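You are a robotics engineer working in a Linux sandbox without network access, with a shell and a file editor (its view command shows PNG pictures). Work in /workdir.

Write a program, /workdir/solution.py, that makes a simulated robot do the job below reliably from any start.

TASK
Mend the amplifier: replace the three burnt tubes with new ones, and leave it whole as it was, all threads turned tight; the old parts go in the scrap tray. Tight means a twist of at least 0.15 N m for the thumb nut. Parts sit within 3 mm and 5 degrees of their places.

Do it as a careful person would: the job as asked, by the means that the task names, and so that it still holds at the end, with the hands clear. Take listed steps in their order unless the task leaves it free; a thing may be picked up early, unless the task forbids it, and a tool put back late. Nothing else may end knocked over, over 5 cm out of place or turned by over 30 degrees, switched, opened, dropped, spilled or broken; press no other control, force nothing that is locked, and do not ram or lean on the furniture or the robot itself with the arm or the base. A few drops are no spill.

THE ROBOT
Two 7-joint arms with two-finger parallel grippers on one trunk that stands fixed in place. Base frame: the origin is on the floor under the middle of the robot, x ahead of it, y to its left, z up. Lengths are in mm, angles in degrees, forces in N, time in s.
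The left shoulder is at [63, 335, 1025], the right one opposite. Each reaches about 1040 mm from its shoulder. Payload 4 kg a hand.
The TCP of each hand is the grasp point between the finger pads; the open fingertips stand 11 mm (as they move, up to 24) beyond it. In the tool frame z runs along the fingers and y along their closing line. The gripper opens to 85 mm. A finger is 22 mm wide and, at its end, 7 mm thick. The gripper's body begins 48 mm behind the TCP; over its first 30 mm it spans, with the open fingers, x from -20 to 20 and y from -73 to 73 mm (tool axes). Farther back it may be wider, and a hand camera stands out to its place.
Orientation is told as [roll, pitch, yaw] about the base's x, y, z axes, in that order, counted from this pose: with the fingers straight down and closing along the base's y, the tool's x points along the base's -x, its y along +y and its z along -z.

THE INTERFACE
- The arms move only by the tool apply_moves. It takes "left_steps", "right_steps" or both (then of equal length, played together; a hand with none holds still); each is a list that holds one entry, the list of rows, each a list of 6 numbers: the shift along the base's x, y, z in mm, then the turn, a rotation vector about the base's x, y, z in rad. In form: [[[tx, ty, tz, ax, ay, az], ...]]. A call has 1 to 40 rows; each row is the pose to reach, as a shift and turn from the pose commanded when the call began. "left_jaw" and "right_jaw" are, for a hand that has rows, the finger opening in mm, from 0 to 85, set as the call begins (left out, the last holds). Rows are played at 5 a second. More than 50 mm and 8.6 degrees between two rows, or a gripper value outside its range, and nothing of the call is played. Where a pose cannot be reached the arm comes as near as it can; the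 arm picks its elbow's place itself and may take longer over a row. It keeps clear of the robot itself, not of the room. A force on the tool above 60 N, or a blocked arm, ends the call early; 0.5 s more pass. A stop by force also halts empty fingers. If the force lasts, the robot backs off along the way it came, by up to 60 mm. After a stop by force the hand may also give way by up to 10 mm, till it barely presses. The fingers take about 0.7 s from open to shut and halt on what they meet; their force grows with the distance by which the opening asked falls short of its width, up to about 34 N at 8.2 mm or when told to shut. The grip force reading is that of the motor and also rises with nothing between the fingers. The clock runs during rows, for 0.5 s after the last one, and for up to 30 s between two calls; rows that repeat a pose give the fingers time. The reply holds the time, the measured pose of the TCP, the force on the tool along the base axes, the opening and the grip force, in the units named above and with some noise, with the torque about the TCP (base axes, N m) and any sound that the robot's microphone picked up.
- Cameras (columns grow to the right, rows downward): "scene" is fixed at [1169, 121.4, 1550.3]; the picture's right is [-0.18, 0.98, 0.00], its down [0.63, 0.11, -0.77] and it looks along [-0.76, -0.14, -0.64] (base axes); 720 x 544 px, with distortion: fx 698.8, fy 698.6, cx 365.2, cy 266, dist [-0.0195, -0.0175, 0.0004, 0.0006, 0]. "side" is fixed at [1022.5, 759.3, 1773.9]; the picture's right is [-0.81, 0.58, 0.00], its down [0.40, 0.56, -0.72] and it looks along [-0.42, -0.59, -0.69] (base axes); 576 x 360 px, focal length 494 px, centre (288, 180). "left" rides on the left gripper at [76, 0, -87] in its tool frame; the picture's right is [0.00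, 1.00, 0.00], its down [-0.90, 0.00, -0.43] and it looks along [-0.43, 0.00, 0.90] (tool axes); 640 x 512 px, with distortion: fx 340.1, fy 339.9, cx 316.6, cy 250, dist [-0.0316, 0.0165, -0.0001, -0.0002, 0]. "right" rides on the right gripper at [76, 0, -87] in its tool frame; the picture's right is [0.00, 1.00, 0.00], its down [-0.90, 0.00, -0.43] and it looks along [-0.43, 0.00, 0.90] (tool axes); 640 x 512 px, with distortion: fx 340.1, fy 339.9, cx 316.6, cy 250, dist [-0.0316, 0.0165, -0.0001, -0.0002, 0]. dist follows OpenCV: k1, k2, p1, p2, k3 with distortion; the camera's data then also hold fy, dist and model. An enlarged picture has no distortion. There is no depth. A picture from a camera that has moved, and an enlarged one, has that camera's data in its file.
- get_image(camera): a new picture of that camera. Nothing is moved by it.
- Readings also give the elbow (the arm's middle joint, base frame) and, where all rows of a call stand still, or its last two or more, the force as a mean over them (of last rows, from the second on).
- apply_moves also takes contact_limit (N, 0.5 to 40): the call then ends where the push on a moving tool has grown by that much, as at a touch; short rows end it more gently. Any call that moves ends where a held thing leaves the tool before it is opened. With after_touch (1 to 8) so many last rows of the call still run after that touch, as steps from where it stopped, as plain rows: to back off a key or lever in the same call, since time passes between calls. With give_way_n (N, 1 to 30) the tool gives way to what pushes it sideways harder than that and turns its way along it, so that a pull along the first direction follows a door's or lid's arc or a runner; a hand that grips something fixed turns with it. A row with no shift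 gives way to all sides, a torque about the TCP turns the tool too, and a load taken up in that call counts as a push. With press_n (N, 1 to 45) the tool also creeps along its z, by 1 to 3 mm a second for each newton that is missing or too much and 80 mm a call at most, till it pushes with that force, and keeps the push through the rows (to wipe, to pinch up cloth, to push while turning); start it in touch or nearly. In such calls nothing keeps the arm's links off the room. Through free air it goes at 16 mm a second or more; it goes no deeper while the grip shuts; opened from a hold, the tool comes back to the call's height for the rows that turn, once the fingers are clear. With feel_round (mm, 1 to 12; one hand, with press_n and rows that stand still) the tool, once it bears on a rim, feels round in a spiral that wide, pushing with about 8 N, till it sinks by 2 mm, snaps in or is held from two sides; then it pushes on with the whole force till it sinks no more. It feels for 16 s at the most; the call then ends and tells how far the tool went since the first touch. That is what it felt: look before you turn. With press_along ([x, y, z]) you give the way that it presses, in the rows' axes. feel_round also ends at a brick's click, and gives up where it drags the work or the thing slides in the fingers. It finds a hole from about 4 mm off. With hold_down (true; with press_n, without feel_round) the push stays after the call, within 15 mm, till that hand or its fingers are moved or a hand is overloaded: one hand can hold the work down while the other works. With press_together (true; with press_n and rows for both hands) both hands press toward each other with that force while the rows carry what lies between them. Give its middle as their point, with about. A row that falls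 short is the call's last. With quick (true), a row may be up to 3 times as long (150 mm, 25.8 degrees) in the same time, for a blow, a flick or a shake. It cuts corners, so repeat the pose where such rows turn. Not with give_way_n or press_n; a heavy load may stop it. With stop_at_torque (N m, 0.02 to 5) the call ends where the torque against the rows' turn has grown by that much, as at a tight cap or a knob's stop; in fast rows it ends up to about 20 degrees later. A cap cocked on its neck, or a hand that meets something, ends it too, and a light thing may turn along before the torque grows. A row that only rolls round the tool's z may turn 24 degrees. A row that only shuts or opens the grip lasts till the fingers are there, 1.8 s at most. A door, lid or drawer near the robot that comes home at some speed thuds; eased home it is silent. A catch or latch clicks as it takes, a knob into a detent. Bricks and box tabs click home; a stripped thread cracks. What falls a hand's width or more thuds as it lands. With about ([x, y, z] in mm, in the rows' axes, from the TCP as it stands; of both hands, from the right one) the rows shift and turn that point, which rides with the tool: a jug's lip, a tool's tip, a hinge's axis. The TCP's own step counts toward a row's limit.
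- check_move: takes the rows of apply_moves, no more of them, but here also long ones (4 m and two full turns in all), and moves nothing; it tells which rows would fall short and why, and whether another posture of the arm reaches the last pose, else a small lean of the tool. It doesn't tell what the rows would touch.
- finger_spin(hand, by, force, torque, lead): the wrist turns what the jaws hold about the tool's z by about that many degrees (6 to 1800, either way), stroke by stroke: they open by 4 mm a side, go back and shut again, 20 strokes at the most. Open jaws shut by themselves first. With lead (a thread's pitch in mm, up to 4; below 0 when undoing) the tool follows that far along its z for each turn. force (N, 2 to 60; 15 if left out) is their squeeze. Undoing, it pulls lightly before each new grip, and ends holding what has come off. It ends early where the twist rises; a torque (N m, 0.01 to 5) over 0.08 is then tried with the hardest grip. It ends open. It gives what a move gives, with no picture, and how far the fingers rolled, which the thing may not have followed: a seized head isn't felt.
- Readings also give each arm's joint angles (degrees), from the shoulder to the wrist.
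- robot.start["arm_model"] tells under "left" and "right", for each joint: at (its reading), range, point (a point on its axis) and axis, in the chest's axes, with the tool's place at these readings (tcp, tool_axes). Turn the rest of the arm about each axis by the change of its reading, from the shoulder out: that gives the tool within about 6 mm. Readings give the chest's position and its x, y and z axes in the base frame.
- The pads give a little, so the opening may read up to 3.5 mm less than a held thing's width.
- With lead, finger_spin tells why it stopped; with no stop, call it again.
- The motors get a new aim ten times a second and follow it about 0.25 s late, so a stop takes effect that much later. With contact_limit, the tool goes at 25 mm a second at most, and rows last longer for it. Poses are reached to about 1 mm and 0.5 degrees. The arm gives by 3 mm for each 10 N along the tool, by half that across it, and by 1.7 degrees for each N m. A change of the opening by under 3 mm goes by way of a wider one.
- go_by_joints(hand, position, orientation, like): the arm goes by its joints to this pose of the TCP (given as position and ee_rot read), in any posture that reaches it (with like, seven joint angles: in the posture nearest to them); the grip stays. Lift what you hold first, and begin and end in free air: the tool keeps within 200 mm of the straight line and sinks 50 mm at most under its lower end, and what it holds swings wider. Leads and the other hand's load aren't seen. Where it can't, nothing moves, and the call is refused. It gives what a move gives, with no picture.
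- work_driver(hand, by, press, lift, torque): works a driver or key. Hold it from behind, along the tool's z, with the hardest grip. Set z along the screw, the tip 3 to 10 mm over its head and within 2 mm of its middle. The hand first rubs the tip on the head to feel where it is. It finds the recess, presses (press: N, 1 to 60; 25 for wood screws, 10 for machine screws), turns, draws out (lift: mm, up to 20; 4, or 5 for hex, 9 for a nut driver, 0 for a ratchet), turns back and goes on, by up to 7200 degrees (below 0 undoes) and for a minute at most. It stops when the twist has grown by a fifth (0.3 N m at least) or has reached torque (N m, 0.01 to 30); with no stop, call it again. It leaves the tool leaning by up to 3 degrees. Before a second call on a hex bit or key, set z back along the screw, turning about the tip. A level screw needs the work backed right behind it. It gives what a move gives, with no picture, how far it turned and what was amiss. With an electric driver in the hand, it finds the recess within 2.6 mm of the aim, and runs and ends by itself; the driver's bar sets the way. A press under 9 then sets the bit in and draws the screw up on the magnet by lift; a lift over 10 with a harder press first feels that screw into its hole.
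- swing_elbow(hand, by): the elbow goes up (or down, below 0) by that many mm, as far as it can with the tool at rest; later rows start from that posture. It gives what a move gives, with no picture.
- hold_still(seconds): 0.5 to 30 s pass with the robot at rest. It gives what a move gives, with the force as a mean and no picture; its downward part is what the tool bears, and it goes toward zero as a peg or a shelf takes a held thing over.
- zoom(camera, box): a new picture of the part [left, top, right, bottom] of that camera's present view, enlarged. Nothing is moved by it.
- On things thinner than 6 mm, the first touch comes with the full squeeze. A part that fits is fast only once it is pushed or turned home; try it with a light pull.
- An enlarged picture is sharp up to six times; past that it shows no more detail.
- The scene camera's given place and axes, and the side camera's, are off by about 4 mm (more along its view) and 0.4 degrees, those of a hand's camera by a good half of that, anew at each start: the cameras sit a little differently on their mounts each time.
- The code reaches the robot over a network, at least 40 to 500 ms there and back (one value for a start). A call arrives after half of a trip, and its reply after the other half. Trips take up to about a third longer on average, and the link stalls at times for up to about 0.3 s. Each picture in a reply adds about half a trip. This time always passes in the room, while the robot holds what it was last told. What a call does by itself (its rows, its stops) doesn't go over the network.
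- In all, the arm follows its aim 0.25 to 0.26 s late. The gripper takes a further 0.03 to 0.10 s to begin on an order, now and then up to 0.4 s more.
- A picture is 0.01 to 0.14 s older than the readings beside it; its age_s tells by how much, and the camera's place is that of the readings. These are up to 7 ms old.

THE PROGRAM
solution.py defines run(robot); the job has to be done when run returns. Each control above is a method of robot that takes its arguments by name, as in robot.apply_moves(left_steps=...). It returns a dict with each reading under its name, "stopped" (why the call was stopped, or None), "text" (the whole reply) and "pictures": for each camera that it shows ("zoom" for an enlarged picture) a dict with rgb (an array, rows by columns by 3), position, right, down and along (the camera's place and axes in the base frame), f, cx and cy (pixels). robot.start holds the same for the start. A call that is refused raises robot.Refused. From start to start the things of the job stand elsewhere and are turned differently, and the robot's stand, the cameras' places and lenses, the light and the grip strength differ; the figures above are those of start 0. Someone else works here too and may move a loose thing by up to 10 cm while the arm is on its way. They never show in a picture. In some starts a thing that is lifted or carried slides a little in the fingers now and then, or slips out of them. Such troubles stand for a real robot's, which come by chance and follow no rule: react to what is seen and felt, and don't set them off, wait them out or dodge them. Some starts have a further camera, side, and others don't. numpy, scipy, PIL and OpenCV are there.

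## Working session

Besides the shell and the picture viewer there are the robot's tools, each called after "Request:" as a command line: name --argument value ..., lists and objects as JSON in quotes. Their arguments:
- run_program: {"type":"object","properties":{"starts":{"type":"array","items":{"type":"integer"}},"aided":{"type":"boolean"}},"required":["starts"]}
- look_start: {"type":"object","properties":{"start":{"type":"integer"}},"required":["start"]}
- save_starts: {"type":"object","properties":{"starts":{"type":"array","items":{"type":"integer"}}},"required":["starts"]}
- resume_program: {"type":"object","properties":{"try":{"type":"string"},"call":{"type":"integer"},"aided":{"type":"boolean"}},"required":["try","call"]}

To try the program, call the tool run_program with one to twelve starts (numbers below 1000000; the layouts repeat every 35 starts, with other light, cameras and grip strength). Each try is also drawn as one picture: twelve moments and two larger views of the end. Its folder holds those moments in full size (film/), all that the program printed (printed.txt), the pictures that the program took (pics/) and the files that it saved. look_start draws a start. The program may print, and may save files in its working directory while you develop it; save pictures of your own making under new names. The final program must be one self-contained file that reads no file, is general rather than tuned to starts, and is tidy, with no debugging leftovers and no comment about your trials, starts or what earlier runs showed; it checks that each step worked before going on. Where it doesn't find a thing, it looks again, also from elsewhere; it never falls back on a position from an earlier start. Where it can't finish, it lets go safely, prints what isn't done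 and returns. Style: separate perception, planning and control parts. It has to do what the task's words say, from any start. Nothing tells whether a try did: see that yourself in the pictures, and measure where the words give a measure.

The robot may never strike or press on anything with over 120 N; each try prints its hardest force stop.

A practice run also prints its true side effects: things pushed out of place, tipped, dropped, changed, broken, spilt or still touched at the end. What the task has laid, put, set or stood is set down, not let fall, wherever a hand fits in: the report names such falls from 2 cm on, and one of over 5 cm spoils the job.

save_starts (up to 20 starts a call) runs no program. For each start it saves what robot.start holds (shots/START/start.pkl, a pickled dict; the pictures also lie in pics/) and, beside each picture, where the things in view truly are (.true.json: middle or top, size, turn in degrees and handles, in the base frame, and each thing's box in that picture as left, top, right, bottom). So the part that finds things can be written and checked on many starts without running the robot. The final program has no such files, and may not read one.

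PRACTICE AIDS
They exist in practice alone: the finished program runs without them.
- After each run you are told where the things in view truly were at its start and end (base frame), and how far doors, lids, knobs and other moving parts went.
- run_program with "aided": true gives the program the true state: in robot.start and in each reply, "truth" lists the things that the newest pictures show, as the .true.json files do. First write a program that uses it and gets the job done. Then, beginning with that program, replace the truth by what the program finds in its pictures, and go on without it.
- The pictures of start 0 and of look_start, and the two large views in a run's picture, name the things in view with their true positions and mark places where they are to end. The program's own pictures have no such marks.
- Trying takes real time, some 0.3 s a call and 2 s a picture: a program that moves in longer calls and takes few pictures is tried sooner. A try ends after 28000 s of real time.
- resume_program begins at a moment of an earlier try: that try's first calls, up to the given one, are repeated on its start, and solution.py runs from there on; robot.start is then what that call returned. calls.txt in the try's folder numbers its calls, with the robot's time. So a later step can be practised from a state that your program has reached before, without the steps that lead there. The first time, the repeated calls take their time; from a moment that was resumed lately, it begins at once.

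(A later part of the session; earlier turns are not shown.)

View /workdir/m.png

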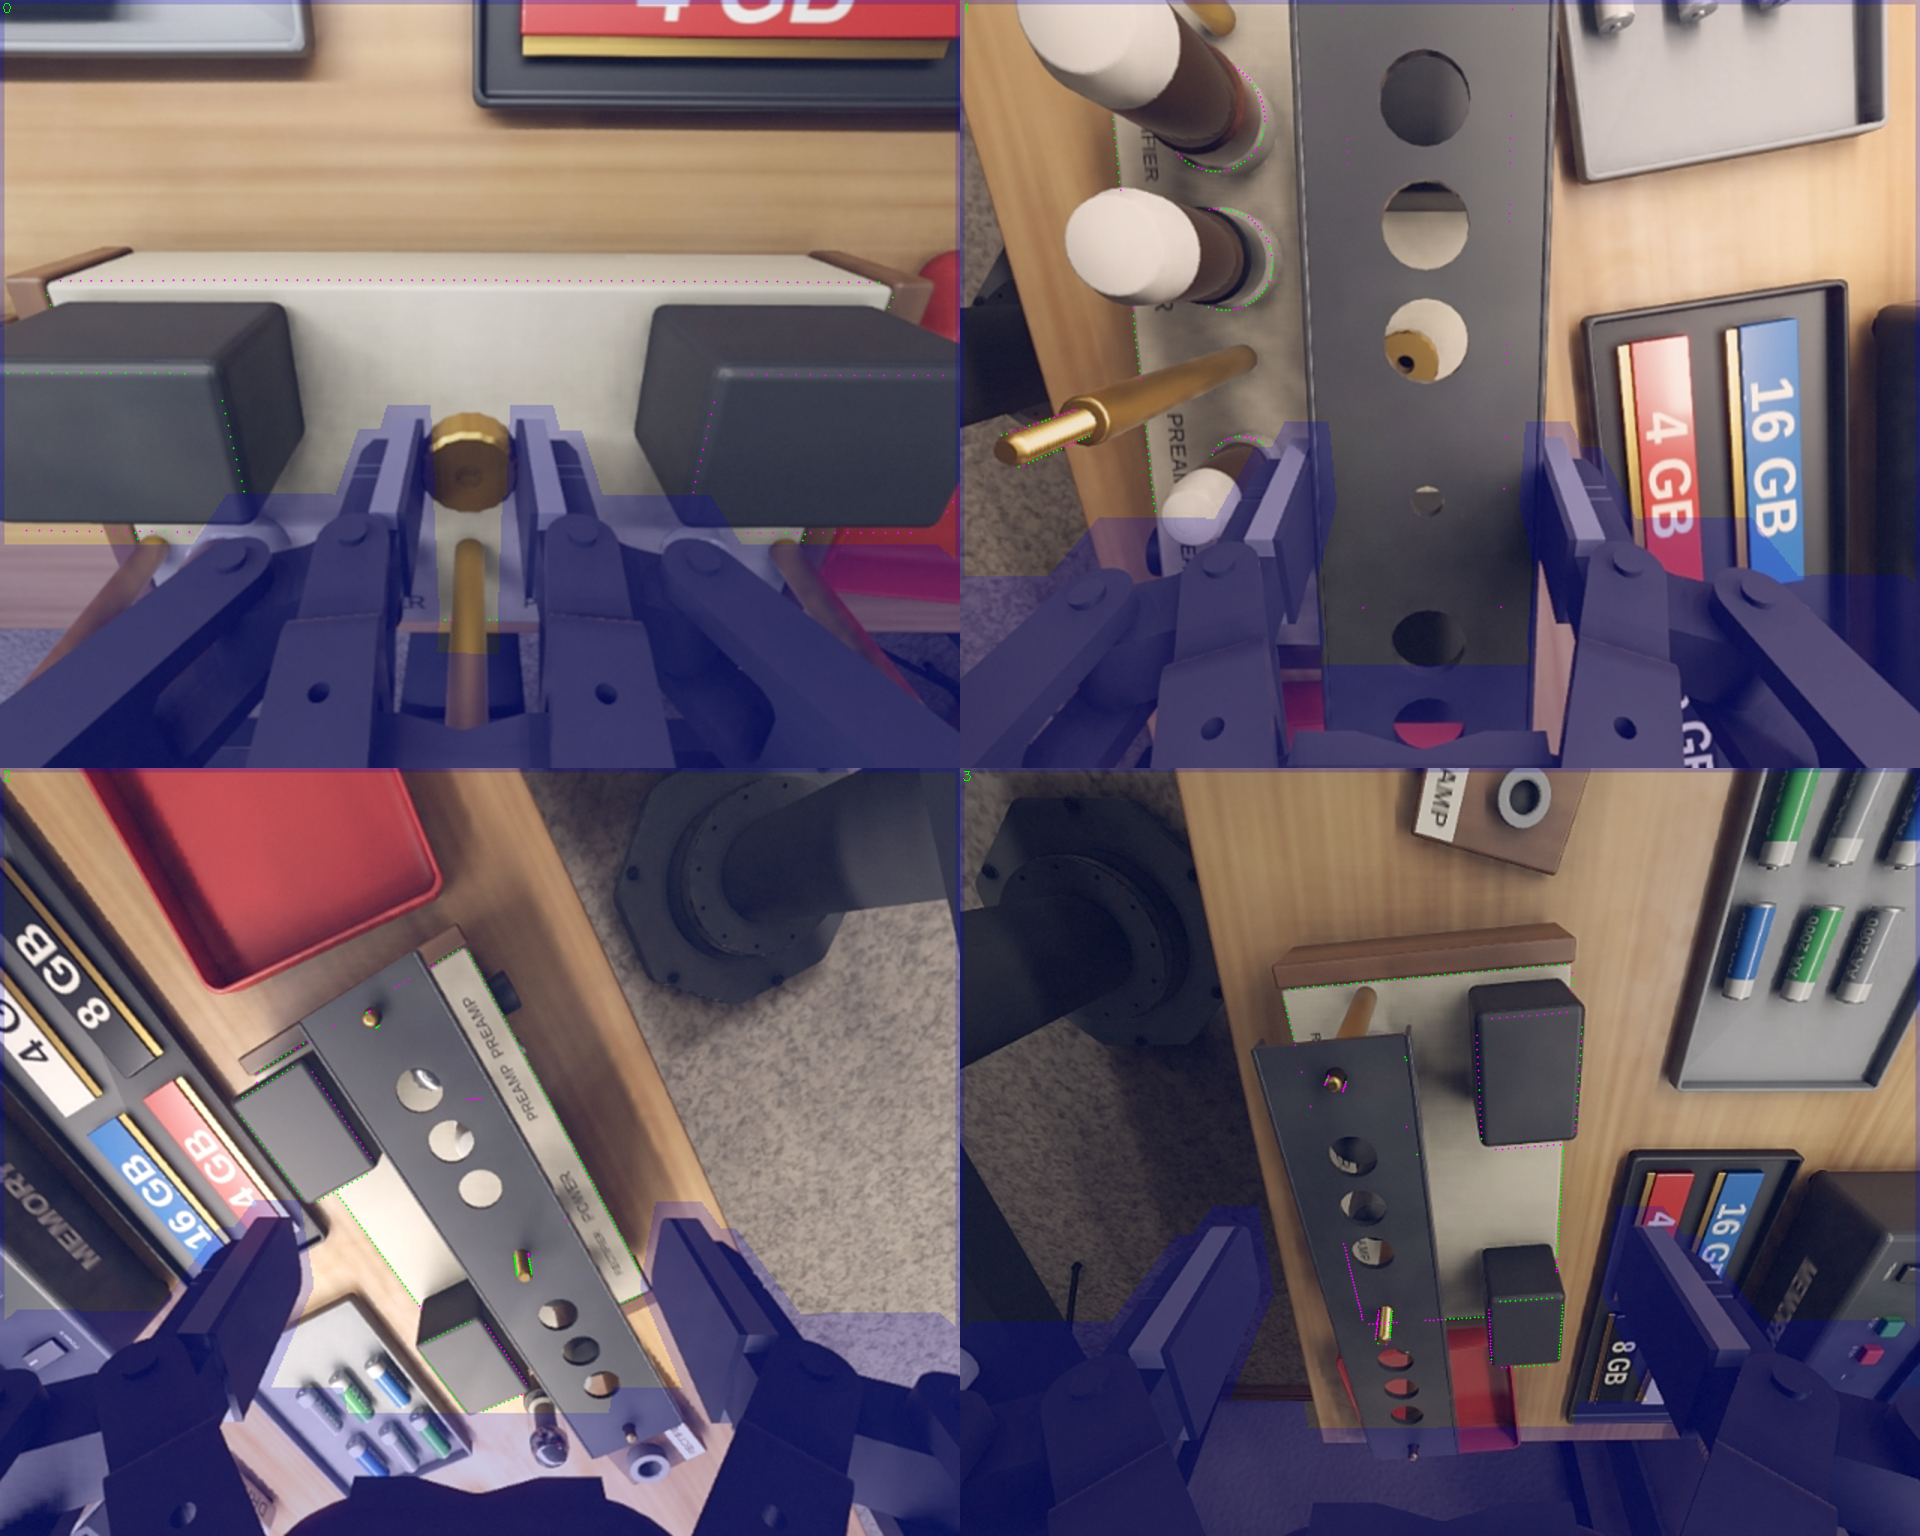

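```bash
cd /workdir; wc -l src/*.py dev/*.py; cat src/00_head.py src/10_shapes.py
```

```text
   115 src/00_head.py
   242 src/10_shapes.py
   266 src/20_view.py
   113 src/22_search.py
   166 src/24_find.py
   102 src/40_kin.py
   250 src/42_plan.py
   200 src/50_hand.py
   217 src/52_look.py
   333 src/54_job.py
   102 dev/aid.py
    57 dev/base.py
    42 dev/c1.py
    40 dev/c2.py
    34 dev/c3.py
    44 dev/c4.py
    90 dev/c5.py
    37 dev/c6.py
    16 dev/cal.py
    23 dev/e1.py
    23 dev/e2.py
    10 dev/e3.py
    37 dev/e4.py
    20 dev/e5.py
    11 dev/k1.py
    89 dev/lab.py
    15 dev/m1.py
    11 dev/m2.py
    14 dev/m3.py
    51 dev/plantest.py
    20 dev/s1.py
    12 dev/t1.py
     6 dev/t2.py
    75 dev/trace.py
    39 dev/util.py
  2922 total
"""Mend a tube amplifier with a two-armed robot.

The thumb nut and the tube guard come off, the three burnt tubes go to the scrap tray, the new
tubes go into their sockets, and guard and nut go back on. Lengths are in mm, angles in degrees.

The file has five parts: geometry, the shapes of the parts, perception, planning and control.
"""
import functools
import itertools

import cv2
import numpy as np
from scipy import ndimage
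from scipy.spatial.transform import Rotation

# ======================================================================================
# Geometry
# ======================================================================================

UP = np.array([0.0, 0.0, 1.0])
TOOL_DOWN = np.diag([-1.0, 1.0, -1.0])


def unit(v):
    v = np.asarray(v, float)
    return v / np.maximum(np.linalg.norm(v, axis=-1, keepdims=True), 1e-12)


def spin(axis, degrees):
    return Rotation.from_rotvec(unit(axis) * np.radians(degrees)).as_matrix()


def yawed(degrees):
    return spin(UP, degrees)


def heading(degrees):
    return np.array([np.cos(np.radians(degrees)), np.sin(np.radians(degrees)), 0.0])


def bearing(v):
    return float(np.degrees(np.arctan2(v[1], v[0])))


def wrapped(degrees):
    return (degrees + 180.0) % 360.0 - 180.0


def angle_between(a, b):
    return float(np.degrees(np.arccos(np.clip(unit(a) @ unit(b), -1.0, 1.0))))


def rotvec(rotation):
    return Rotation.from_matrix(rotation).as_rotvec()


def from_rotvec(v):
    return Rotation.from_rotvec(v).as_matrix()


def turn_onto(a, b):
    """The smallest rotation that takes direction a to direction b."""
    return spin(np.cross(a, b) + 1e-12, angle_between(a, b))


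def tool_axes(yaw, lean=0.0):
    """Tool axes at this yaw. A positive lean points the fingers ahead and lowers the camera."""
    return yawed(yaw) @ spin([0, 1, 0], -lean) @ TOOL_DOWN


class Pose:
    """A place and a rotation; a @ b chains two poses."""

    def __init__(self, p, R=None):
        self.p = np.array(p, float)
        self.R = np.eye(3) if R is None else np.array(R, float)

    def __matmul__(self, other):
        return Pose(self.p + self.R @ other.p, self.R @ other.R)

    def inverse(self):
        return Pose(-self.R.T @ self.p, self.R.T)

    def point(self, local):
        return np.asarray(local, float) @ self.R.T + self.p

    def local(self, point):
        return (np.asarray(point, float) - self.p) @ self.R

    def shifted(self, shift):
        return Pose(self.p + shift, self.R)

    def raised(self, height):
        return self.shifted(UP * height)

    def at_height(self, z):
        return self.raised(z - self.p[2])

    def toward(self, other, share):
        return Pose(self.p + (other.p - self.p) * share,
                    from_rotvec(rotvec(other.R @ self.R.T) * share) @ self.R)

    def gap(self, other):
        """Distance and angle to another pose."""
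        return (float(np.linalg.norm(other.p - self.p)),
                float(np.degrees(np.linalg.norm(rotvec(other.R @ self.R.T)))))

    @property
    def axis(self):
        return self.R[:, 2]

    @property
    def yaw(self):
        return bearing(self.R[:, 0])



# ======================================================================================
# Shapes of the parts
# ======================================================================================
# An edge is a row of seven numbers: a point, the edge's direction there, and a weight.

def line(a, b, weight=1.0, spacing=2.0):
    a, b = np.array(a, float), np.array(b, float)
    count = max(2, int(np.linalg.norm(b - a) / spacing))
    points = a + (b - a) * ((np.arange(count) + 0.5) / count)[:, None]
    return np.column_stack([points, np.tile(np.r_[unit(b - a), weight], (count, 1))])


def ring(radius, z, centre=(0.0, 0.0), weight=1.0, spacing=1.5):
    t = np.linspace(0, 2 * np.pi, max(12, int(2 * np.pi * radius / spacing)), endpoint=False)
    return np.column_stack([centre[0] + radius * np.cos(t), centre[1] + radius * np.sin(t), z + 0 * t,
                            -np.sin(t), np.cos(t), 0 * t, weight + 0 * t])


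def frame(x0, x1, y0, y1, z, corner=0.0, weight=1.0, spacing=2.0):
    """The four sides of a level rectangle, without its corners."""
    return np.vstack([line([x, y0 + corner, z], [x, y1 - corner, z], weight, spacing) for x in (x0, x1)]
                     + [line([x0 + corner, y, z], [x1 - corner, y, z], weight, spacing) for y in (y0, y1)])


NO_EDGES = np.zeros((0, 7))


def within(points, low, high):
    x, y, z = points[..., 0], points[..., 1], points[..., 2]
    return (x > low[0]) & (x < high[0]) & (y > low[1]) & (y < high[1]) & (z > low[2]) & (z < high[2])


class Box:
    def __init__(self, x, y, z):
        self.low, self.high = np.sort(np.array([x, y, z], float)).T
        self.opaque = True

    def distance(self, points):
        over = np.maximum(self.low - points, points - self.high)
        return np.linalg.norm(np.maximum(over, 0), axis=-1) + np.minimum(over.max(axis=-1), 0)

    def silhouette(self, eye):
        return NO_EDGES

    def corners(self):
        return np.array(np.meshgrid(*zip(self.low, self.high))).reshape(3, -1).T

    def skin(self, spacing):
        """Points all over the surface."""
        ticks = [np.linspace(a, b, int(np.ceil((b - a) / spacing)) + 1) for a, b in zip(self.low, self.high)]
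        points = np.array(np.meshgrid(*ticks)).reshape(3, -1).T
        return points[self.distance(points) > -1e-6]


class Turned:
    """A convex body of revolution about an upright axis; its profile lists (z, radius) from below."""

    def __init__(self, profile, centre=(0.0, 0.0), weight=0.0, opaque=True):
        self.heights, self.radii = np.array(profile, float).T
        self.centre, self.weight, self.opaque = np.array(centre, float), weight, opaque
        self.low, self.high = (np.r_[self.centre + side * self.radii.max(), self.heights[end]] for side, end in ((-1, 0), (1, -1)))

    def distance(self, points):
        z = points[..., 2]
        side = np.hypot(points[..., 0] - self.centre[0], points[..., 1] - self.centre[1])
        side = side - np.interp(z, self.heights, self.radii)
        end = np.maximum(self.heights[0] - z, z - self.heights[-1])
        return np.hypot(np.maximum(side, 0), np.maximum(end, 0)) + np.minimum(np.maximum(side, end), 0)

    def silhouette(self, eye):
        """Where the sight lines from the eye graze the side."""
        if not self.weight:
            return NO_EDGES
        z = np.arange(self.heights[0] + 0.5, self.heights[-1] - 0.25, 1.0)
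        r = np.interp(z, self.heights, self.radii)
        slope = (np.interp(z + 0.25, self.heights, self.radii) - np.interp(z - 0.25, self.heights, self.radii)) / 0.5
        offset = eye[:2] - self.centre
        cosine = (r + slope * (eye[2] - z)) / max(np.hypot(*offset), 1e-6)
        z, r, slope, cosine = (np.tile(v[np.abs(cosine) < 1], 2) for v in (z, r, slope, cosine))
        turn = np.arctan2(offset[1], offset[0]) + np.arccos(cosine) * np.repeat([1, -1], len(z) // 2)
        points = np.column_stack([self.centre[0] + r * np.cos(turn), self.centre[1] + r * np.sin(turn), z])
        normals = np.column_stack([np.cos(turn), np.sin(turn), -slope])
        sight = unit(points - eye)
        weights = self.weight * np.sqrt(1 - sight[:, 2] ** 2) / 1.5
        return np.column_stack([points, unit(np.cross(normals, sight)), weights])

    def skin(self, spacing):
        levels = np.linspace(self.heights[0], self.heights[-1], int(np.ceil(np.ptp(self.heights) / spacing)) + 1)
        rings = [(np.interp(z, self.heights, self.radii), z) for z in levels]
        rings += [(r, z) for z, full in zip(self.heights[[0, -1]], self.radii[[0, -1]])
                  for r in np.arange(full - spacing, 0, -spacing)]
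        return np.vstack([ring(r, z, self.centre, spacing=spacing)[:, :3] for r, z in rings])


class Shape:
    """A thing in its own axes: solids, and the edges that are drawn on it."""

    SIGHT_STEPS = np.r_[np.arange(1.2, 16, 1.2), np.arange(16, 130, 3.0)]

    def __init__(self, name, solids, edges, round_about_z=False):
        self.name, self.solids, self.edges, self.round = name, solids, np.vstack(edges), round_about_z
        self.kind, self.plans, self.skins = None, {}, {}
        self.low, self.high = np.min([s.low for s in solids], axis=0), np.max([s.high for s in solids], axis=0)
        self.middle = (self.low + self.high) / 2
        self.extent = np.linalg.norm(self.skin(12.0) - self.middle, axis=1).max()

    def distance(self, points, limit, opaque_only=False):
        """Distance of points from the surface, as far as the limit."""
        distances = np.full(points.shape[:-1], float(limit))
        near = within(points, self.low - limit, self.high + limit)
        if near.any():
            points, found = points[near], distances[near]
            low, high = points.min(axis=0) - limit, points.max(axis=0) + limit
            for solid in self.solids:
                if (solid.opaque or not opaque_only) and (solid.low < high).all() and (solid.high > low).all():
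                    close = within(points, solid.low - limit, solid.high + limit)
                    if close.any():
                        found[close] = np.minimum(found[close], solid.distance(points[close]))
            distances[near] = found
        return distances

    def skin(self, spacing):
        if spacing not in self.skins:
            self.skins[spacing] = np.vstack([solid.skin(spacing) for solid in self.solids])
        return self.skins[spacing]

    def hides(self, points, eye):
        """Which of the points this shape hides from the eye."""
        probes = points[:, None] + unit(eye - points)[:, None] * self.SIGHT_STEPS[:, None]
        return (self.distance(probes, 0.0, opaque_only=True) < -0.3).any(axis=1)

    def outline(self, eye):
        edges = np.vstack([self.edges] + [solid.silhouette(eye) for solid in self.solids])
        return edges[~self.hides(edges[:, :3], eye)]

    def plan(self, rest):
        """The edges as seen from above, each weighted by the share of slanted views that show it."""
        up = rest.R[2]
        key = tuple(np.round(up, 3))
        if key not in self.plans:
            edges = np.vstack([self.edges] + [solid.silhouette(self.middle + 900 * up) for solid in self.solids])
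            eyes = [self.middle + (400 * UP + 180 * heading(yaw)) @ rest.R for yaw in range(0, 360, 60)]
            edges[:, 6] *= np.mean([~self.hides(edges[:, :3], eye) for eye in eyes], axis=0)
            self.plans[key] = edges[edges[:, 6] > 0]
        return self.plans[key]


FINGER_TIP = 24.0


def gripper(opening):
    """The hand and wrist in the tool's axes, as boxes."""
    half, tip = opening / 2, float(np.interp(opening, [35, 50, 85], [FINGER_TIP, 21, 11]))
    link = float(np.interp(opening, [50, 85], [66, 73]))
    boxes = [Box((-38, 38), (-38, 38), (-140, -82)), Box((-20, 20), (-40, 40), (-82, -49)),
             Box((-54, -30), (-19, 19), (-118, -82)), Box((30, 97), (-14, 14), (-116, -81)),
             Box((-50, 82), (-50, 50), (-230, -135))]
    for side in (-1, 1):
        boxes += [Box((-11, 11), (side * half, side * (half + 7)), (tip - 38, tip)),
                  Box((-7.5, 7.5), (side * (half + 7), side * (half + 13)), (tip - 38, tip - 6)),
                  Box((-14, 14), (side * max(half - 4, 0), side * (half + 30)), (tip - 56, tip - 38)),
                  Box((-19.5, 19.5), (side * min(half, 18), side * link), (-82, tip - 56))]
    return boxes


CHASSIS_LEVEL, SEAT_LEVEL, TRANSFORMER_LEVEL, GUARD_LEVEL = 50.0, 52.5, 97.5, 144.0
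PREAMP_SOCKETS, POWER_SOCKET, RECTIFIER_SOCKET = (-82.0, -40.0), 36.0, 82.0

GUARD = Shape("guard", [Box((-26, 26), (-128, 128), (-3, 0)), Box((-26, -24), (-128, 128), (-11, -3)),
                        Box((24, 26), (-128, 128), (-11, -3))],
              [frame(-26, 26, -128, 128, 0, 2, 0.5, 3.0)]
              + [ring(8.75, 0, (0, side * u)) for u in (36, 60, 84) for side in (-1, 1)])

NUT = Shape("thumb nut", [Turned([(0, 8.2), (4, 8.2)]), Turned([(4, 11.8), (13.4, 11.8)], weight=1.0)],
            [ring(11.7, 13.4, spacing=1.0), ring(3.3, 13.5, spacing=1.0), ring(11.8, 4, weight=0.5, spacing=1.0)], True)

TRAY_FLOOR = 4.0
TRAY = Shape("scrap tray", [Box((-75, 75), (-85, 85), (0, TRAY_FLOOR))]
             + [Box((side * 71, side * 75), (-85, 85), (0, 30)) for side in (-1, 1)]
             + [Box((-75, 75), (side * 81, side * 85), (0, 30)) for side in (-1, 1)],
             [frame(-74.5, 74.5, -84.5, 84.5, 29.8, 12, spacing=3.0)])


def socket(centre, level, large):
    """The solid and the two rims of a tube socket that stands on this level."""
    top, outer, inner = (level + 12.7, 17.0, 9.75) if large else (level + 8.8, 12.25, 7.0)
    return Turned([(level, outer), (top, outer)], centre), np.vstack([ring(outer, top, centre), ring(inner, top, centre)])


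def holder_shape():
    solids, rims = zip(*[socket((10, u), 13.6, u >= 0) for u in (-58, 0, 58)])
    return Shape("tube holder", [Box((-37.5, 37.5), (-85, 85), (0, 14)), *solids],
                 [*rims, frame(-35, -16.5, -83.5, 83.5, 14.2, spacing=3.0)])


def amplifier_shape():
    """The origin lies on the bench under the stud; x runs to the back and y along the row of tubes."""
    solids, edges = map(list, zip(*[socket((0, u), CHASSIS_LEVEL, u > 0) for u in (*PREAMP_SOCKETS, POWER_SOCKET, RECTIFIER_SOCKET)]))
    solids += [Box((-40.5, 99.5), (-123, 123), (0, CHASSIS_LEVEL)), Box((-56, -40), (-104, -76), (10, 40))]
    edges += [line([x, -120, CHASSIS_LEVEL], [x, 120, CHASSIS_LEVEL], 0.5, 3.0) for x in (-40.5, 99.5)]
    for u, top in ((-115, 152), (0, 160), (115, 152)):
        solids += [Turned([(CHASSIS_LEVEL, 5), (140, 5)], (0, u)), Turned([(140, 3), (top - 1, 3), (top, 2)], (0, u), 1.0)]
    for side in (-1, 1):
        solids += [Box((-43, 102), (side * 123, side * 135), (0, 52)), Box((49, 93), (side * 52, side * 116), (50, 98))]
        edges += [line([-38, side * 123, 51], [97, side * 123, 51], 0.5, 3.0)]
        edges += [frame(49.5, 92.5, *sorted((side * 52.5, side * 115.5)), 97.8, 5, 0.3, 3.0)]
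    return Shape("amplifier", solids, edges)


HOLDER, AMPLIFIER = holder_shape(), amplifier_shape()


class TubeKind:
    """One type of tube, new and burnt. Heights count from the tips of the pins; pairs are (z, radius)."""

    def __init__(self, name, pins, base, mica, anode, cap):
        self.name, self.length, self.radius = name, cap[-1][0], cap[0][1]
        glass = [(base[-1][0] if base else pins[0], self.radius), cap[0]]
        common = [Turned([(0, pins[1]), pins], opaque=False), Turned(cap, weight=1.0)]
        common += [Turned(base, weight=1.0)] if base else []
        rims = [(base[0], 0.3), (base[1], 0.7)] if base else [(glass[0], 0.5)]
        rims += [(cap[0], 0.7)]
        inside = [Turned([(mica[0] - 0.7, mica[1]), mica]), Turned([(mica[0], anode), (cap[0][0], anode)], weight=0.6)]
        self.new = self._shape("new", common + inside + [Turned(glass, weight=0.3, opaque=False)],
                               rims + [(mica, 1.0), ((mica[0] + 0.6, anode), 0.5), (cap[-2], 1.0)])
        self.burnt = self._shape("burnt", common + [Turned(glass, weight=1.0)], rims + [(cap[-2], 0.3)])

    def _shape(self, state, solids, rims):
        shape = Shape(f"{state} {self.name}", solids, [ring(r, z, weight=w, spacing=1.0) for (z, r), w in rims], True)
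        shape.kind = self
        return shape


RECTIFIER = TubeKind("rectifier tube", (9.0, 9.0), [(10.5, 15.9), (26.8, 16.0)], (31.6, 12.25), 8.2,
                     [(62.0, 14.3), (70.0, 14.2), (74.7, 11.5), (78.3, 3.0)])
POWER = TubeKind("power tube", (9.0, 9.0), [(10.5, 14.9), (26.5, 15.0)], (31.5, 11.5), 7.7,
                 [(58.1, 13.5), (66.0, 13.3), (70.8, 10.8), (74.3, 3.0)])
PREAMP, SOUND_PREAMP = (TubeKind(name, (8.2, 6.0), [], (12.0, 8.8), 5.8, [(37.0, 10.4), (45.0, 10.3), (49.5, 8.2), (52.3, 2.0)])
                        for name in ("preamp tube", "second preamp tube"))
KINDS = (RECTIFIER, POWER, PREAMP)
```

```bash
cd /workdir; cat src/20_view.py src/22_search.py
```

```text
# ======================================================================================
# Perception
# ======================================================================================

CAMERA_ON_TOOL = Pose([76.0, 0.0, -87.0], np.array([[0, 1, 0], [-0.9024, 0, -0.431], [-0.431, 0, 0.9024]]).T)
FOCAL_LENGTH, PICTURE_SIZE = 340.0, np.array([640.0, 512.0])
BENCH_LEVEL = 800.0


def sample(image, uv):
    """The image's values at these pixel places; zero outside."""
    flat = np.asarray(uv, np.float32).reshape(-1, 2)
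    rows = max(1, -(-len(flat) // 4096))
    padded = np.zeros((rows * 4096 if rows > 1 else max(len(flat), 1), 2), np.float32)
    padded[:len(flat)] = flat
    values = cv2.remap(image, padded.reshape(rows, -1, 2), None, cv2.INTER_LINEAR, borderMode=cv2.BORDER_CONSTANT)
    return values.reshape(-1, *image.shape[2:])[:len(flat)].reshape(np.shape(uv)[:-1] + image.shape[2:])


def tint(rgb):
    """Brightness, warmth (red over blue) and greenness of colours."""
    red, green, blue = np.moveaxis(np.asarray(rgb, np.float32), -1, 0)
    total = red + blue + 10
    return (red + green + blue) / 3, (red - blue) / total, (green - (red + blue) / 2) / total


class Mount:
    """What is learnt about a hand's camera: how it sits, and how the bench's wood looks to it."""

    def __init__(self):
        self.error, self.bias, self.wood = Pose([0, 0, 0]), np.zeros(3), None

    def learn_wood(self, colours):
        bright, warm, green = tint(colours)
        bands = [(np.abs(bright - level) < 10) & (warm > 0.15) for level in range(30, 250, 15)]
        self.wood = np.array([[np.median(v[band]) for v in (bright, warm, green)] for band in bands if band.sum() > 30]).T

    def against_wood(self, colours):
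        """Warmth as a share of the wood's, and greenness beyond the wood's, at the same brightness."""
        bright, warm, green = tint(colours)
        return warm / np.interp(bright, self.wood[0], self.wood[1]), green - np.interp(bright, self.wood[0], self.wood[2])

    def woodiness(self, colours):
        warm, green = self.against_wood(colours)
        return np.exp(-((warm - 1) / 0.35) ** 4 - (green / 0.035) ** 4).astype(np.float32)


class View:
    """A picture of a hand's camera."""

    def __init__(self, picture, mount, opening):
        self.rgb = np.asarray(picture["rgb"])
        self.given = Pose(picture["position"], np.array([picture[k] for k in ("right", "down", "along")], float).T)
        self.mount, self.opening = mount, opening
        self.f = np.array([picture["f"], picture.get("fy", picture["f"])], float)
        self.centre = np.array([picture["cx"], picture["cy"]], float) - 0.5
        self.bend = np.array(picture.get("dist", np.zeros(5)), float)
        self.cache = {}

    @property
    def camera(self):
        return self.given.shifted(self.mount.bias) @ self.mount.error

    @property
    def tool(self):
        return self.given.shifted(self.mount.bias) @ CAMERA_ON_TOOL.inverse()

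    def project(self, points):
        local = self.camera.local(points)
        depth = np.maximum(local[..., 2], 1e-3)
        xy = np.clip(local[..., :2] / depth[..., None], -3, 3)
        square = np.minimum((xy ** 2).sum(axis=-1, keepdims=True), 2.0)
        return self.centre + self.f * xy * (1 + self.bend[0] * square + self.bend[1] * square ** 2), depth

    def clear(self):
        """One where the picture shows the room, zero on the hand itself and at the picture's edge."""
        if "clear" not in self.cache:
            mask = np.ones(self.rgb.shape[:2], np.float32)
            for box in gripper(self.opening):
                corners = np.maximum(Box(*zip(box.low - 1.0, box.high + 1.0)).corners(), [-99, -99, -80])
                if box.high[2] > -70:
                    uv = self.project(self.tool.point(corners))[0]
                    cv2.fillConvexPoly(mask, cv2.convexHull(np.round(uv).astype(np.int32)), 0.0)
            mask[[0, -1]] = mask[:, [0, -1]] = 0
            self.cache["clear"] = cv2.erode(mask, np.ones((5, 5)))
        return self.cache["clear"]

    def sees(self, points):
        return sample(self.clear(), self.project(points)[0]) > 0.99

    def colours(self, points):
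        return sample(self.rgb, self.project(points)[0]).astype(float)

    def edge_field(self, blur):
        """For each pixel the edge's strength (0 to 1) as a vector at twice the angle of its normal."""
        blur = 2.0 ** (round(2 * np.log2(max(blur, 0.7))) / 2)
        if blur not in self.cache:
            image = cv2.GaussianBlur(self.rgb.astype(np.float32), (0, 0), blur)
            contrast = blur / (cv2.GaussianBlur(image.mean(axis=2), (0, 0), blur) + 50.0)
            gx, gy = (cv2.Scharr(image, cv2.CV_32F, *order, scale=1 / 32) for order in ((1, 0), (0, 1)))
            field = np.dstack([(gx * gx - gy * gy).mean(axis=2), (2 * gx * gy).mean(axis=2)])
            field *= contrast[..., None] ** 2 * self.clear()[..., None]
            self.cache[blur] = field / np.sqrt(np.linalg.norm(field, axis=2, keepdims=True) + 1e-12)
        return self.cache[blur]

    def release(self):
        self.cache.clear()

    def meets(self, points, tangents, blur):
        """For each point, how clearly the picture has an edge of that direction within blur mm."""
        uv, depth = self.project(points)
        along = unit(self.project(points + 0.1 * tangents)[0] - uv)
        field = sample(self.edge_field(blur * self.f[0] / np.median(depth)), uv)
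        size = np.linalg.norm(field, axis=-1) + 1e-9
        agree = (field[..., 0] * (along[..., 1] ** 2 - along[..., 0] ** 2) - 2 * field[..., 1] * along[..., 0] * along[..., 1]) / size
        return np.clip(agree, 0, 1) ** 3 * size / (size + 3 * FAINT_EDGE)

    def trace(self, edges, reach):
        """Look across each edge for the picture's edge. Gives the way looked, the distance and the trust."""
        points, tangents = edges[:, :3], edges[:, 3:6]
        uv, depth = self.project(points)
        across = unit(np.cross(tangents, points - self.camera.p))
        normal = unit(self.project(points + 0.1 * tangents)[0] - uv)[:, ::-1] * [-1, 1]
        scale = ((self.project(points + 0.1 * across)[0] - uv) * normal).sum(axis=1) / 0.1
        pixel = float(np.median(1 / np.abs(scale)))
        width = max(reach / pixel, 1.5)
        step = width / 4
        offsets = np.arange(-8, 9) * step
        field = sample(self.edge_field(max(0.6 * step, 0.12 / pixel)), uv[:, None] + normal[:, None] * offsets[:, None])
        doubled = np.column_stack([normal[:, 0] ** 2 - normal[:, 1] ** 2, 2 * normal[:, 0] * normal[:, 1]])
        size = np.linalg.norm(field, axis=2) + 1e-9
        agree = np.clip((field * doubled[:, None]).sum(axis=2) / size, 0, 1)
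        before, here, after = size[:, :-2], size[:, 1:-1], size[:, 2:]
        place = offsets[1:-1] + step * np.clip((after - before) / (2 * np.maximum(2 * here - before - after, 1e-9)), -1, 1)
        odds = ((here >= before) & (here > after)) * here ** 2 / (here ** 2 + FAINT_EDGE ** 2) * agree[:, 1:-1] ** 3
        odds = odds * np.exp(-2 * (place / width) ** 2)
        best = np.argmax(odds * np.sqrt(here), axis=1)[:, None]
        trust, distance = (np.take_along_axis(v, best, axis=1)[:, 0] for v in (odds, place / scale[:, None]))
        return across, distance, trust, 0.25 + 0.6 * pixel


FAINT_EDGE = 0.015


class Thing:
    """A shape at a pose; support is the share of its outline that the pictures showed."""

    def __init__(self, shape, pose, support=0.0):
        self.shape, self.pose, self.support = shape, pose, support

    @property
    def middle(self):
        return self.pose.point(self.shape.middle)

    @property
    def tilt(self):
        return angle_between(self.pose.axis, UP)

    def skin(self, spacing=8.0):
        return self.pose.point(self.shape.skin(spacing))

    def distance(self, points, limit=15.0):
        return self.shape.distance(self.pose.local(points), limit)

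    def overlaps(self, other):
        """Whether the two cannot both be where they are believed to be."""
        core = self.pose.point(self.shape.middle + 0.6 * (self.shape.skin(8.0) - self.shape.middle))
        return np.mean(other.distance(core) < 0) > 0.12

    def outline(self, view, others=()):
        """The edges that this view can see, in the thing's own axes."""
        edges = self.shape.outline(self.pose.local(view.camera.p))
        edges = edges[view.sees(self.pose.point(edges[:, :3]))]
        return edges[~hidden(self.pose.point(edges[:, :3]), view.camera.p, others)]


def hidden(points, eye, things):
    """Which of the points lie behind one of the things, seen from the eye."""
    behind = np.zeros(len(points), bool)
    rays = unit(eye - points)
    for thing in things:
        offset = thing.middle - points
        nearest = np.clip((offset * rays).sum(axis=1), 0, Shape.SIGHT_STEPS[-1])
        near = ~behind & (np.linalg.norm(offset - rays * nearest[:, None], axis=1) < thing.shape.extent)
        if near.any():
            behind[near] = thing.shape.hides(thing.pose.local(points[near]), thing.pose.local(eye))
    return behind


def placed(edges, pose):
    return np.column_stack([pose.point(edges[:, :3]), edges[:, 3:6] @ pose.R.T, edges[:, 6]])


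def nudged(pose, twist, hinge):
    """The pose shifted and turned by a twist that is told in the hinge's axes."""
    return hinge @ Pose(twist[:3], from_rotvec(twist[3:])) @ hinge.inverse() @ pose


def lever(points, across, hinge):
    """How far each point moves along its direction for each part of a twist about the hinge."""
    return np.column_stack([across @ hinge.R, np.cross(points - hinge.p, across) @ hinge.R])


ON_LEVEL = (30, 30, 0, 0, 0, 30)
MOUNT_SPREAD = np.array([1.5, 1.5, 4.0, *np.radians([0.2, 0.2, 0.2])])


def fit(thing, views, spread=ON_LEVEL, reaches=(6, 4, 2.5, 1.5, 1, 1), hinge=None, others=(), mount=None):
    """Move a thing till its outline lies on the pictures' edges.

    spread tells how far it may shift and turn along the hinge's axes. With a mount, the place of
    that camera is solved for too.
    """
    hinge = hinge or Pose(thing.middle)
    spread = np.r_[spread[:3], np.radians(spread[3:]), MOUNT_SPREAD * (mount is not None)]
    state = np.zeros(12)
    if mount:
        state[6:] = np.r_[mount.error.p, rotvec(mount.error.R)] / MOUNT_SPREAD
    found = Thing(thing.shape, thing.pose)
    for count, reach in enumerate(reaches):
        if count % 3 == 0:
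            outlines = [(view, found.outline(view, others)) for view in views]
            outlines = [(view, edges) for view, edges in outlines if len(edges) >= 8]
        if not outlines:
            return found
        rows = []
        for view, edges in outlines:
            edges = placed(edges, found.pose)
            across, distance, trust, noise = view.trace(edges, reach)
            moved = Pose(hinge.point(state[:3] * spread[:3]), hinge.R)
            slopes = np.column_stack([lever(edges[:, :3], across, moved), -lever(edges[:, :3], across, view.camera)])
            rows.append(np.column_stack([slopes * spread, distance, trust, edges[:, 6], noise + 0 * trust]))
        rows = np.vstack(rows)
        slopes, (distance, trust, weight, noise) = rows[:, :12], rows[:, 12:].T
        step, width = np.zeros(12), np.hypot(noise, reach / 2)
        for _ in range(4):
            firm = 0.1 * trust * weight / noise ** 2 / (1 + ((distance - slopes @ step) / width) ** 2)
            step = np.linalg.solve((slopes.T * firm) @ slopes + np.eye(12), slopes.T @ (firm * distance) - state)
            width = np.maximum(0.6 * width, noise)
        state += step
        found = Thing(thing.shape, nudged(thing.pose, (state * spread)[:6], hinge), trust @ weight / (weight.sum() + 30))
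        if mount:
            mount.error = Pose((state * spread)[6:9], from_rotvec((state * spread)[9:]))
    return found


def sweep(thing, views, hinge, ticks, others=(), count=4, blur=0.7):
    """Try a lattice of shifts and turns about the hinge; gives the few that suit the pictures best."""
    twists = np.stack(np.meshgrid(*[np.atleast_1d(t) for t in ticks], indexing="ij"), axis=-1).astype(float)
    flat = twists.reshape(-1, 6)
    flat[:, 3:] = np.radians(flat[:, 3:])
    turns, scores = hinge.R @ from_rotvec(flat[:, 3:]), np.zeros(len(flat))
    for view in views:
        edges = placed(thing.outline(view, others), hinge.inverse() @ thing.pose)
        edges = edges[::1 + len(edges) // 160]
        if len(edges):
            points = np.einsum("kij,nj->kni", turns, edges[:, :3]) + hinge.point(flat[:, None, :3])
            scores += view.meets(points, np.einsum("kij,nj->kni", turns, edges[:, 3:6]), blur) @ edges[:, 6]
    peaks = np.flatnonzero(ndimage.maximum_filter(scores.reshape(twists.shape[:-1]), 3).ravel() == scores)
    return [Thing(thing.shape, nudged(thing.pose, flat[k], hinge)) for k in peaks[np.argsort(-scores[peaks])[:count]]]


def best_of(things):
    return max(things, key=lambda thing: thing.support, default=None)


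class Floorplan:
    """The pictures laid onto level planes. An edge adds up over the views at its true height alone."""

    CELL, LEVEL_STEP, COARSE = 2.0, 4.0, 4

    def __init__(self, views, low, high, others=()):
        self.views, self.others, self.low = views, others, np.array(low[:2], float)
        self.size = (np.ceil((np.array(high[:2]) - self.low) / self.CELL / self.COARSE) * self.COARSE).astype(int)
        self.fields, self.shown, self.soft = {}, {}, {}

    def lattice(self, z, every):
        ticks = [self.low[i] + self.CELL * (np.arange(0, self.size[i], every) + (every - 1) / 2) for i in (0, 1)]
        x, y = np.meshgrid(*ticks, indexing="ij")
        return np.stack([x, y, z + 0 * x], axis=-1)

    def warp(self, view, z):
        """One view's picture on the plane at height z, and where it is valid."""
        uv = view.project(self.lattice(z, self.COARSE))[0]
        uv = cv2.resize(uv.astype(np.float32), tuple(self.size[::-1]))
        if view not in self.soft:
            blur = max(0.5, 0.45 * self.CELL * view.f[0] / max(view.camera.p[2] - z, 100.0))
            self.soft[view] = cv2.GaussianBlur(view.rgb, (0, 0), blur)
        valid = cv2.remap(view.clear(), uv, None, cv2.INTER_LINEAR) > 0.99
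        key = (view, round(z / 30))
        if key not in self.shown:
            points = self.lattice(z, self.COARSE)
            shown = (unit(view.camera.p - points)[..., 2] > 0.6) & view.sees(points)
            shown[shown] = ~hidden(points[shown], view.camera.p, self.others)
            self.shown[key] = np.kron(shown, np.ones((self.COARSE, self.COARSE), bool))
        return cv2.remap(self.soft[view], uv, None, cv2.INTER_LINEAR).astype(np.float32), valid & self.shown[key]

    def field(self, level):
        if level not in self.fields:
            total, count = np.zeros((*self.size, 2), np.float32), np.zeros(self.size, np.float32)
            for view in self.views:
                image, valid = self.warp(view, level * self.LEVEL_STEP)
                valid = cv2.erode(valid.astype(np.float32), np.ones((3, 3)))
                gy, gx = (cv2.Scharr(image, cv2.CV_32F, *order, scale=1 / 32) for order in ((1, 0), (0, 1)))
                mean = np.full((1, 3), 1 / 3, np.float32)
                a, b = cv2.transform(gx * gx - gy * gy, mean), cv2.transform(2 * gx * gy, mean)
                gain = valid / (cv2.magnitude(a, b) + (0.04 * (cv2.transform(image, mean) + 50.0)) ** 2)
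                total += np.dstack([a * gain, b * gain])
                count += valid
            self.fields[level] = total / (count[..., None] + 0.7)
        return self.fields[level]

    def wood(self, level):
        """For each cell of a level, how many views show bare wood there, and what share of them."""
        if ("wood", level) not in self.fields:
            total, count = np.zeros(self.size, np.float32), np.zeros(self.size, np.float32)
            for view in self.views:
                image, valid = self.warp(view, level * self.LEVEL_STEP)
                total += view.mount.woodiness(image) * valid
                count += valid
            self.fields["wood", level] = total, (total + 0.15) / (count + 0.3)
        return self.fields["wood", level]

    def standing_out(self, shape, rest):
        """How much more wood there is round the shape than inside it, over each cell."""
        ticks = np.arange(-(shape.extent + 12) // self.CELL, 1) * self.CELL
        x, y = np.meshgrid(*[np.r_[ticks, -ticks[-2::-1]]] * 2, indexing="ij")
        z = rest.point(shape.middle)[2]
        points = rest.local(np.stack([x, y, z + 0 * x], axis=-1))
        core = shape.distance(points, 0.0, opaque_only=True) < -2.5
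        halo = np.abs(shape.distance(points, 10.0) - 6) < 3
        return cv2.filter2D(self.wood(round(z / self.LEVEL_STEP))[1], -1, halo / halo.sum() - core / core.sum())

    def score(self, shape, rest):
        """How well the shape's edges are met when it rests like this over each cell."""
        edges = placed(shape.plan(rest), rest)
        edges = edges[np.abs(edges[:, 5]) < 0.7]
        along = unit(edges[:, 3:5])
        doubled = np.column_stack([along[:, 1] ** 2 - along[:, 0] ** 2, -2 * along[:, 0] * along[:, 1]]) * edges[:, 6:]
        levels = np.round(edges[:, 2] / self.LEVEL_STEP).astype(int)
        cells = np.round(edges[:, :2] / self.CELL).astype(int)
        total = np.zeros(self.size, np.float32)
        for level in np.unique(levels):
            here = levels == level
            radius = np.abs(cells[here]).max()
            kernel = np.zeros((2 * radius + 1, 2 * radius + 1, 2), np.float32)
            np.add.at(kernel, tuple((cells[here] + radius).T), doubled[here])
            for k in (0, 1):
                total += cv2.filter2D(self.field(level)[..., k], -1, kernel[..., k], borderType=cv2.BORDER_CONSTANT)
        return total / edges[:, 6].sum()

    def search(self, shape, rests, count, apart=12.0, on_wood=0.0):
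        """The best places for a shape, over all these ways to rest."""
        best, which = np.full(self.size, -1.0), np.zeros(self.size, int)
        for i, rest in enumerate(rests):
            score = self.score(shape, rest) + (on_wood and on_wood * self.standing_out(shape, rest))
            which[score > best] = i
            best = np.maximum(best, score)
        cells = np.argwhere(best == ndimage.maximum_filter(best, int(2 * apart / self.CELL) + 1))
        cells = cells[np.argsort(-best[tuple(cells.T)])[:count]]
        return [Thing(shape, rests[which[i, j]].shifted([*(self.low + self.CELL * np.array([i, j])), 0]), best[i, j])
                for i, j in cells]


def resting(shape, R, z):
    """The shape turned by R, with its middle over the origin and its lowest point at height z."""
    middle = R @ shape.middle
    return Pose([-middle[0], -middle[1], z - (shape.skin(4.0) @ R.T)[:, 2].min()], R)


def upright(shape, z, yaws=(0.0,)):
    return [resting(shape, yawed(yaw), z) for yaw in yaws]


def lying(shape, z, tilt=90.0, step=15.0):
    first = resting(shape, spin([0, 1, 0], tilt), z)
    return [Pose([0, 0, 0], yawed(yaw)) @ first for yaw in np.arange(0, 360, step)]
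```

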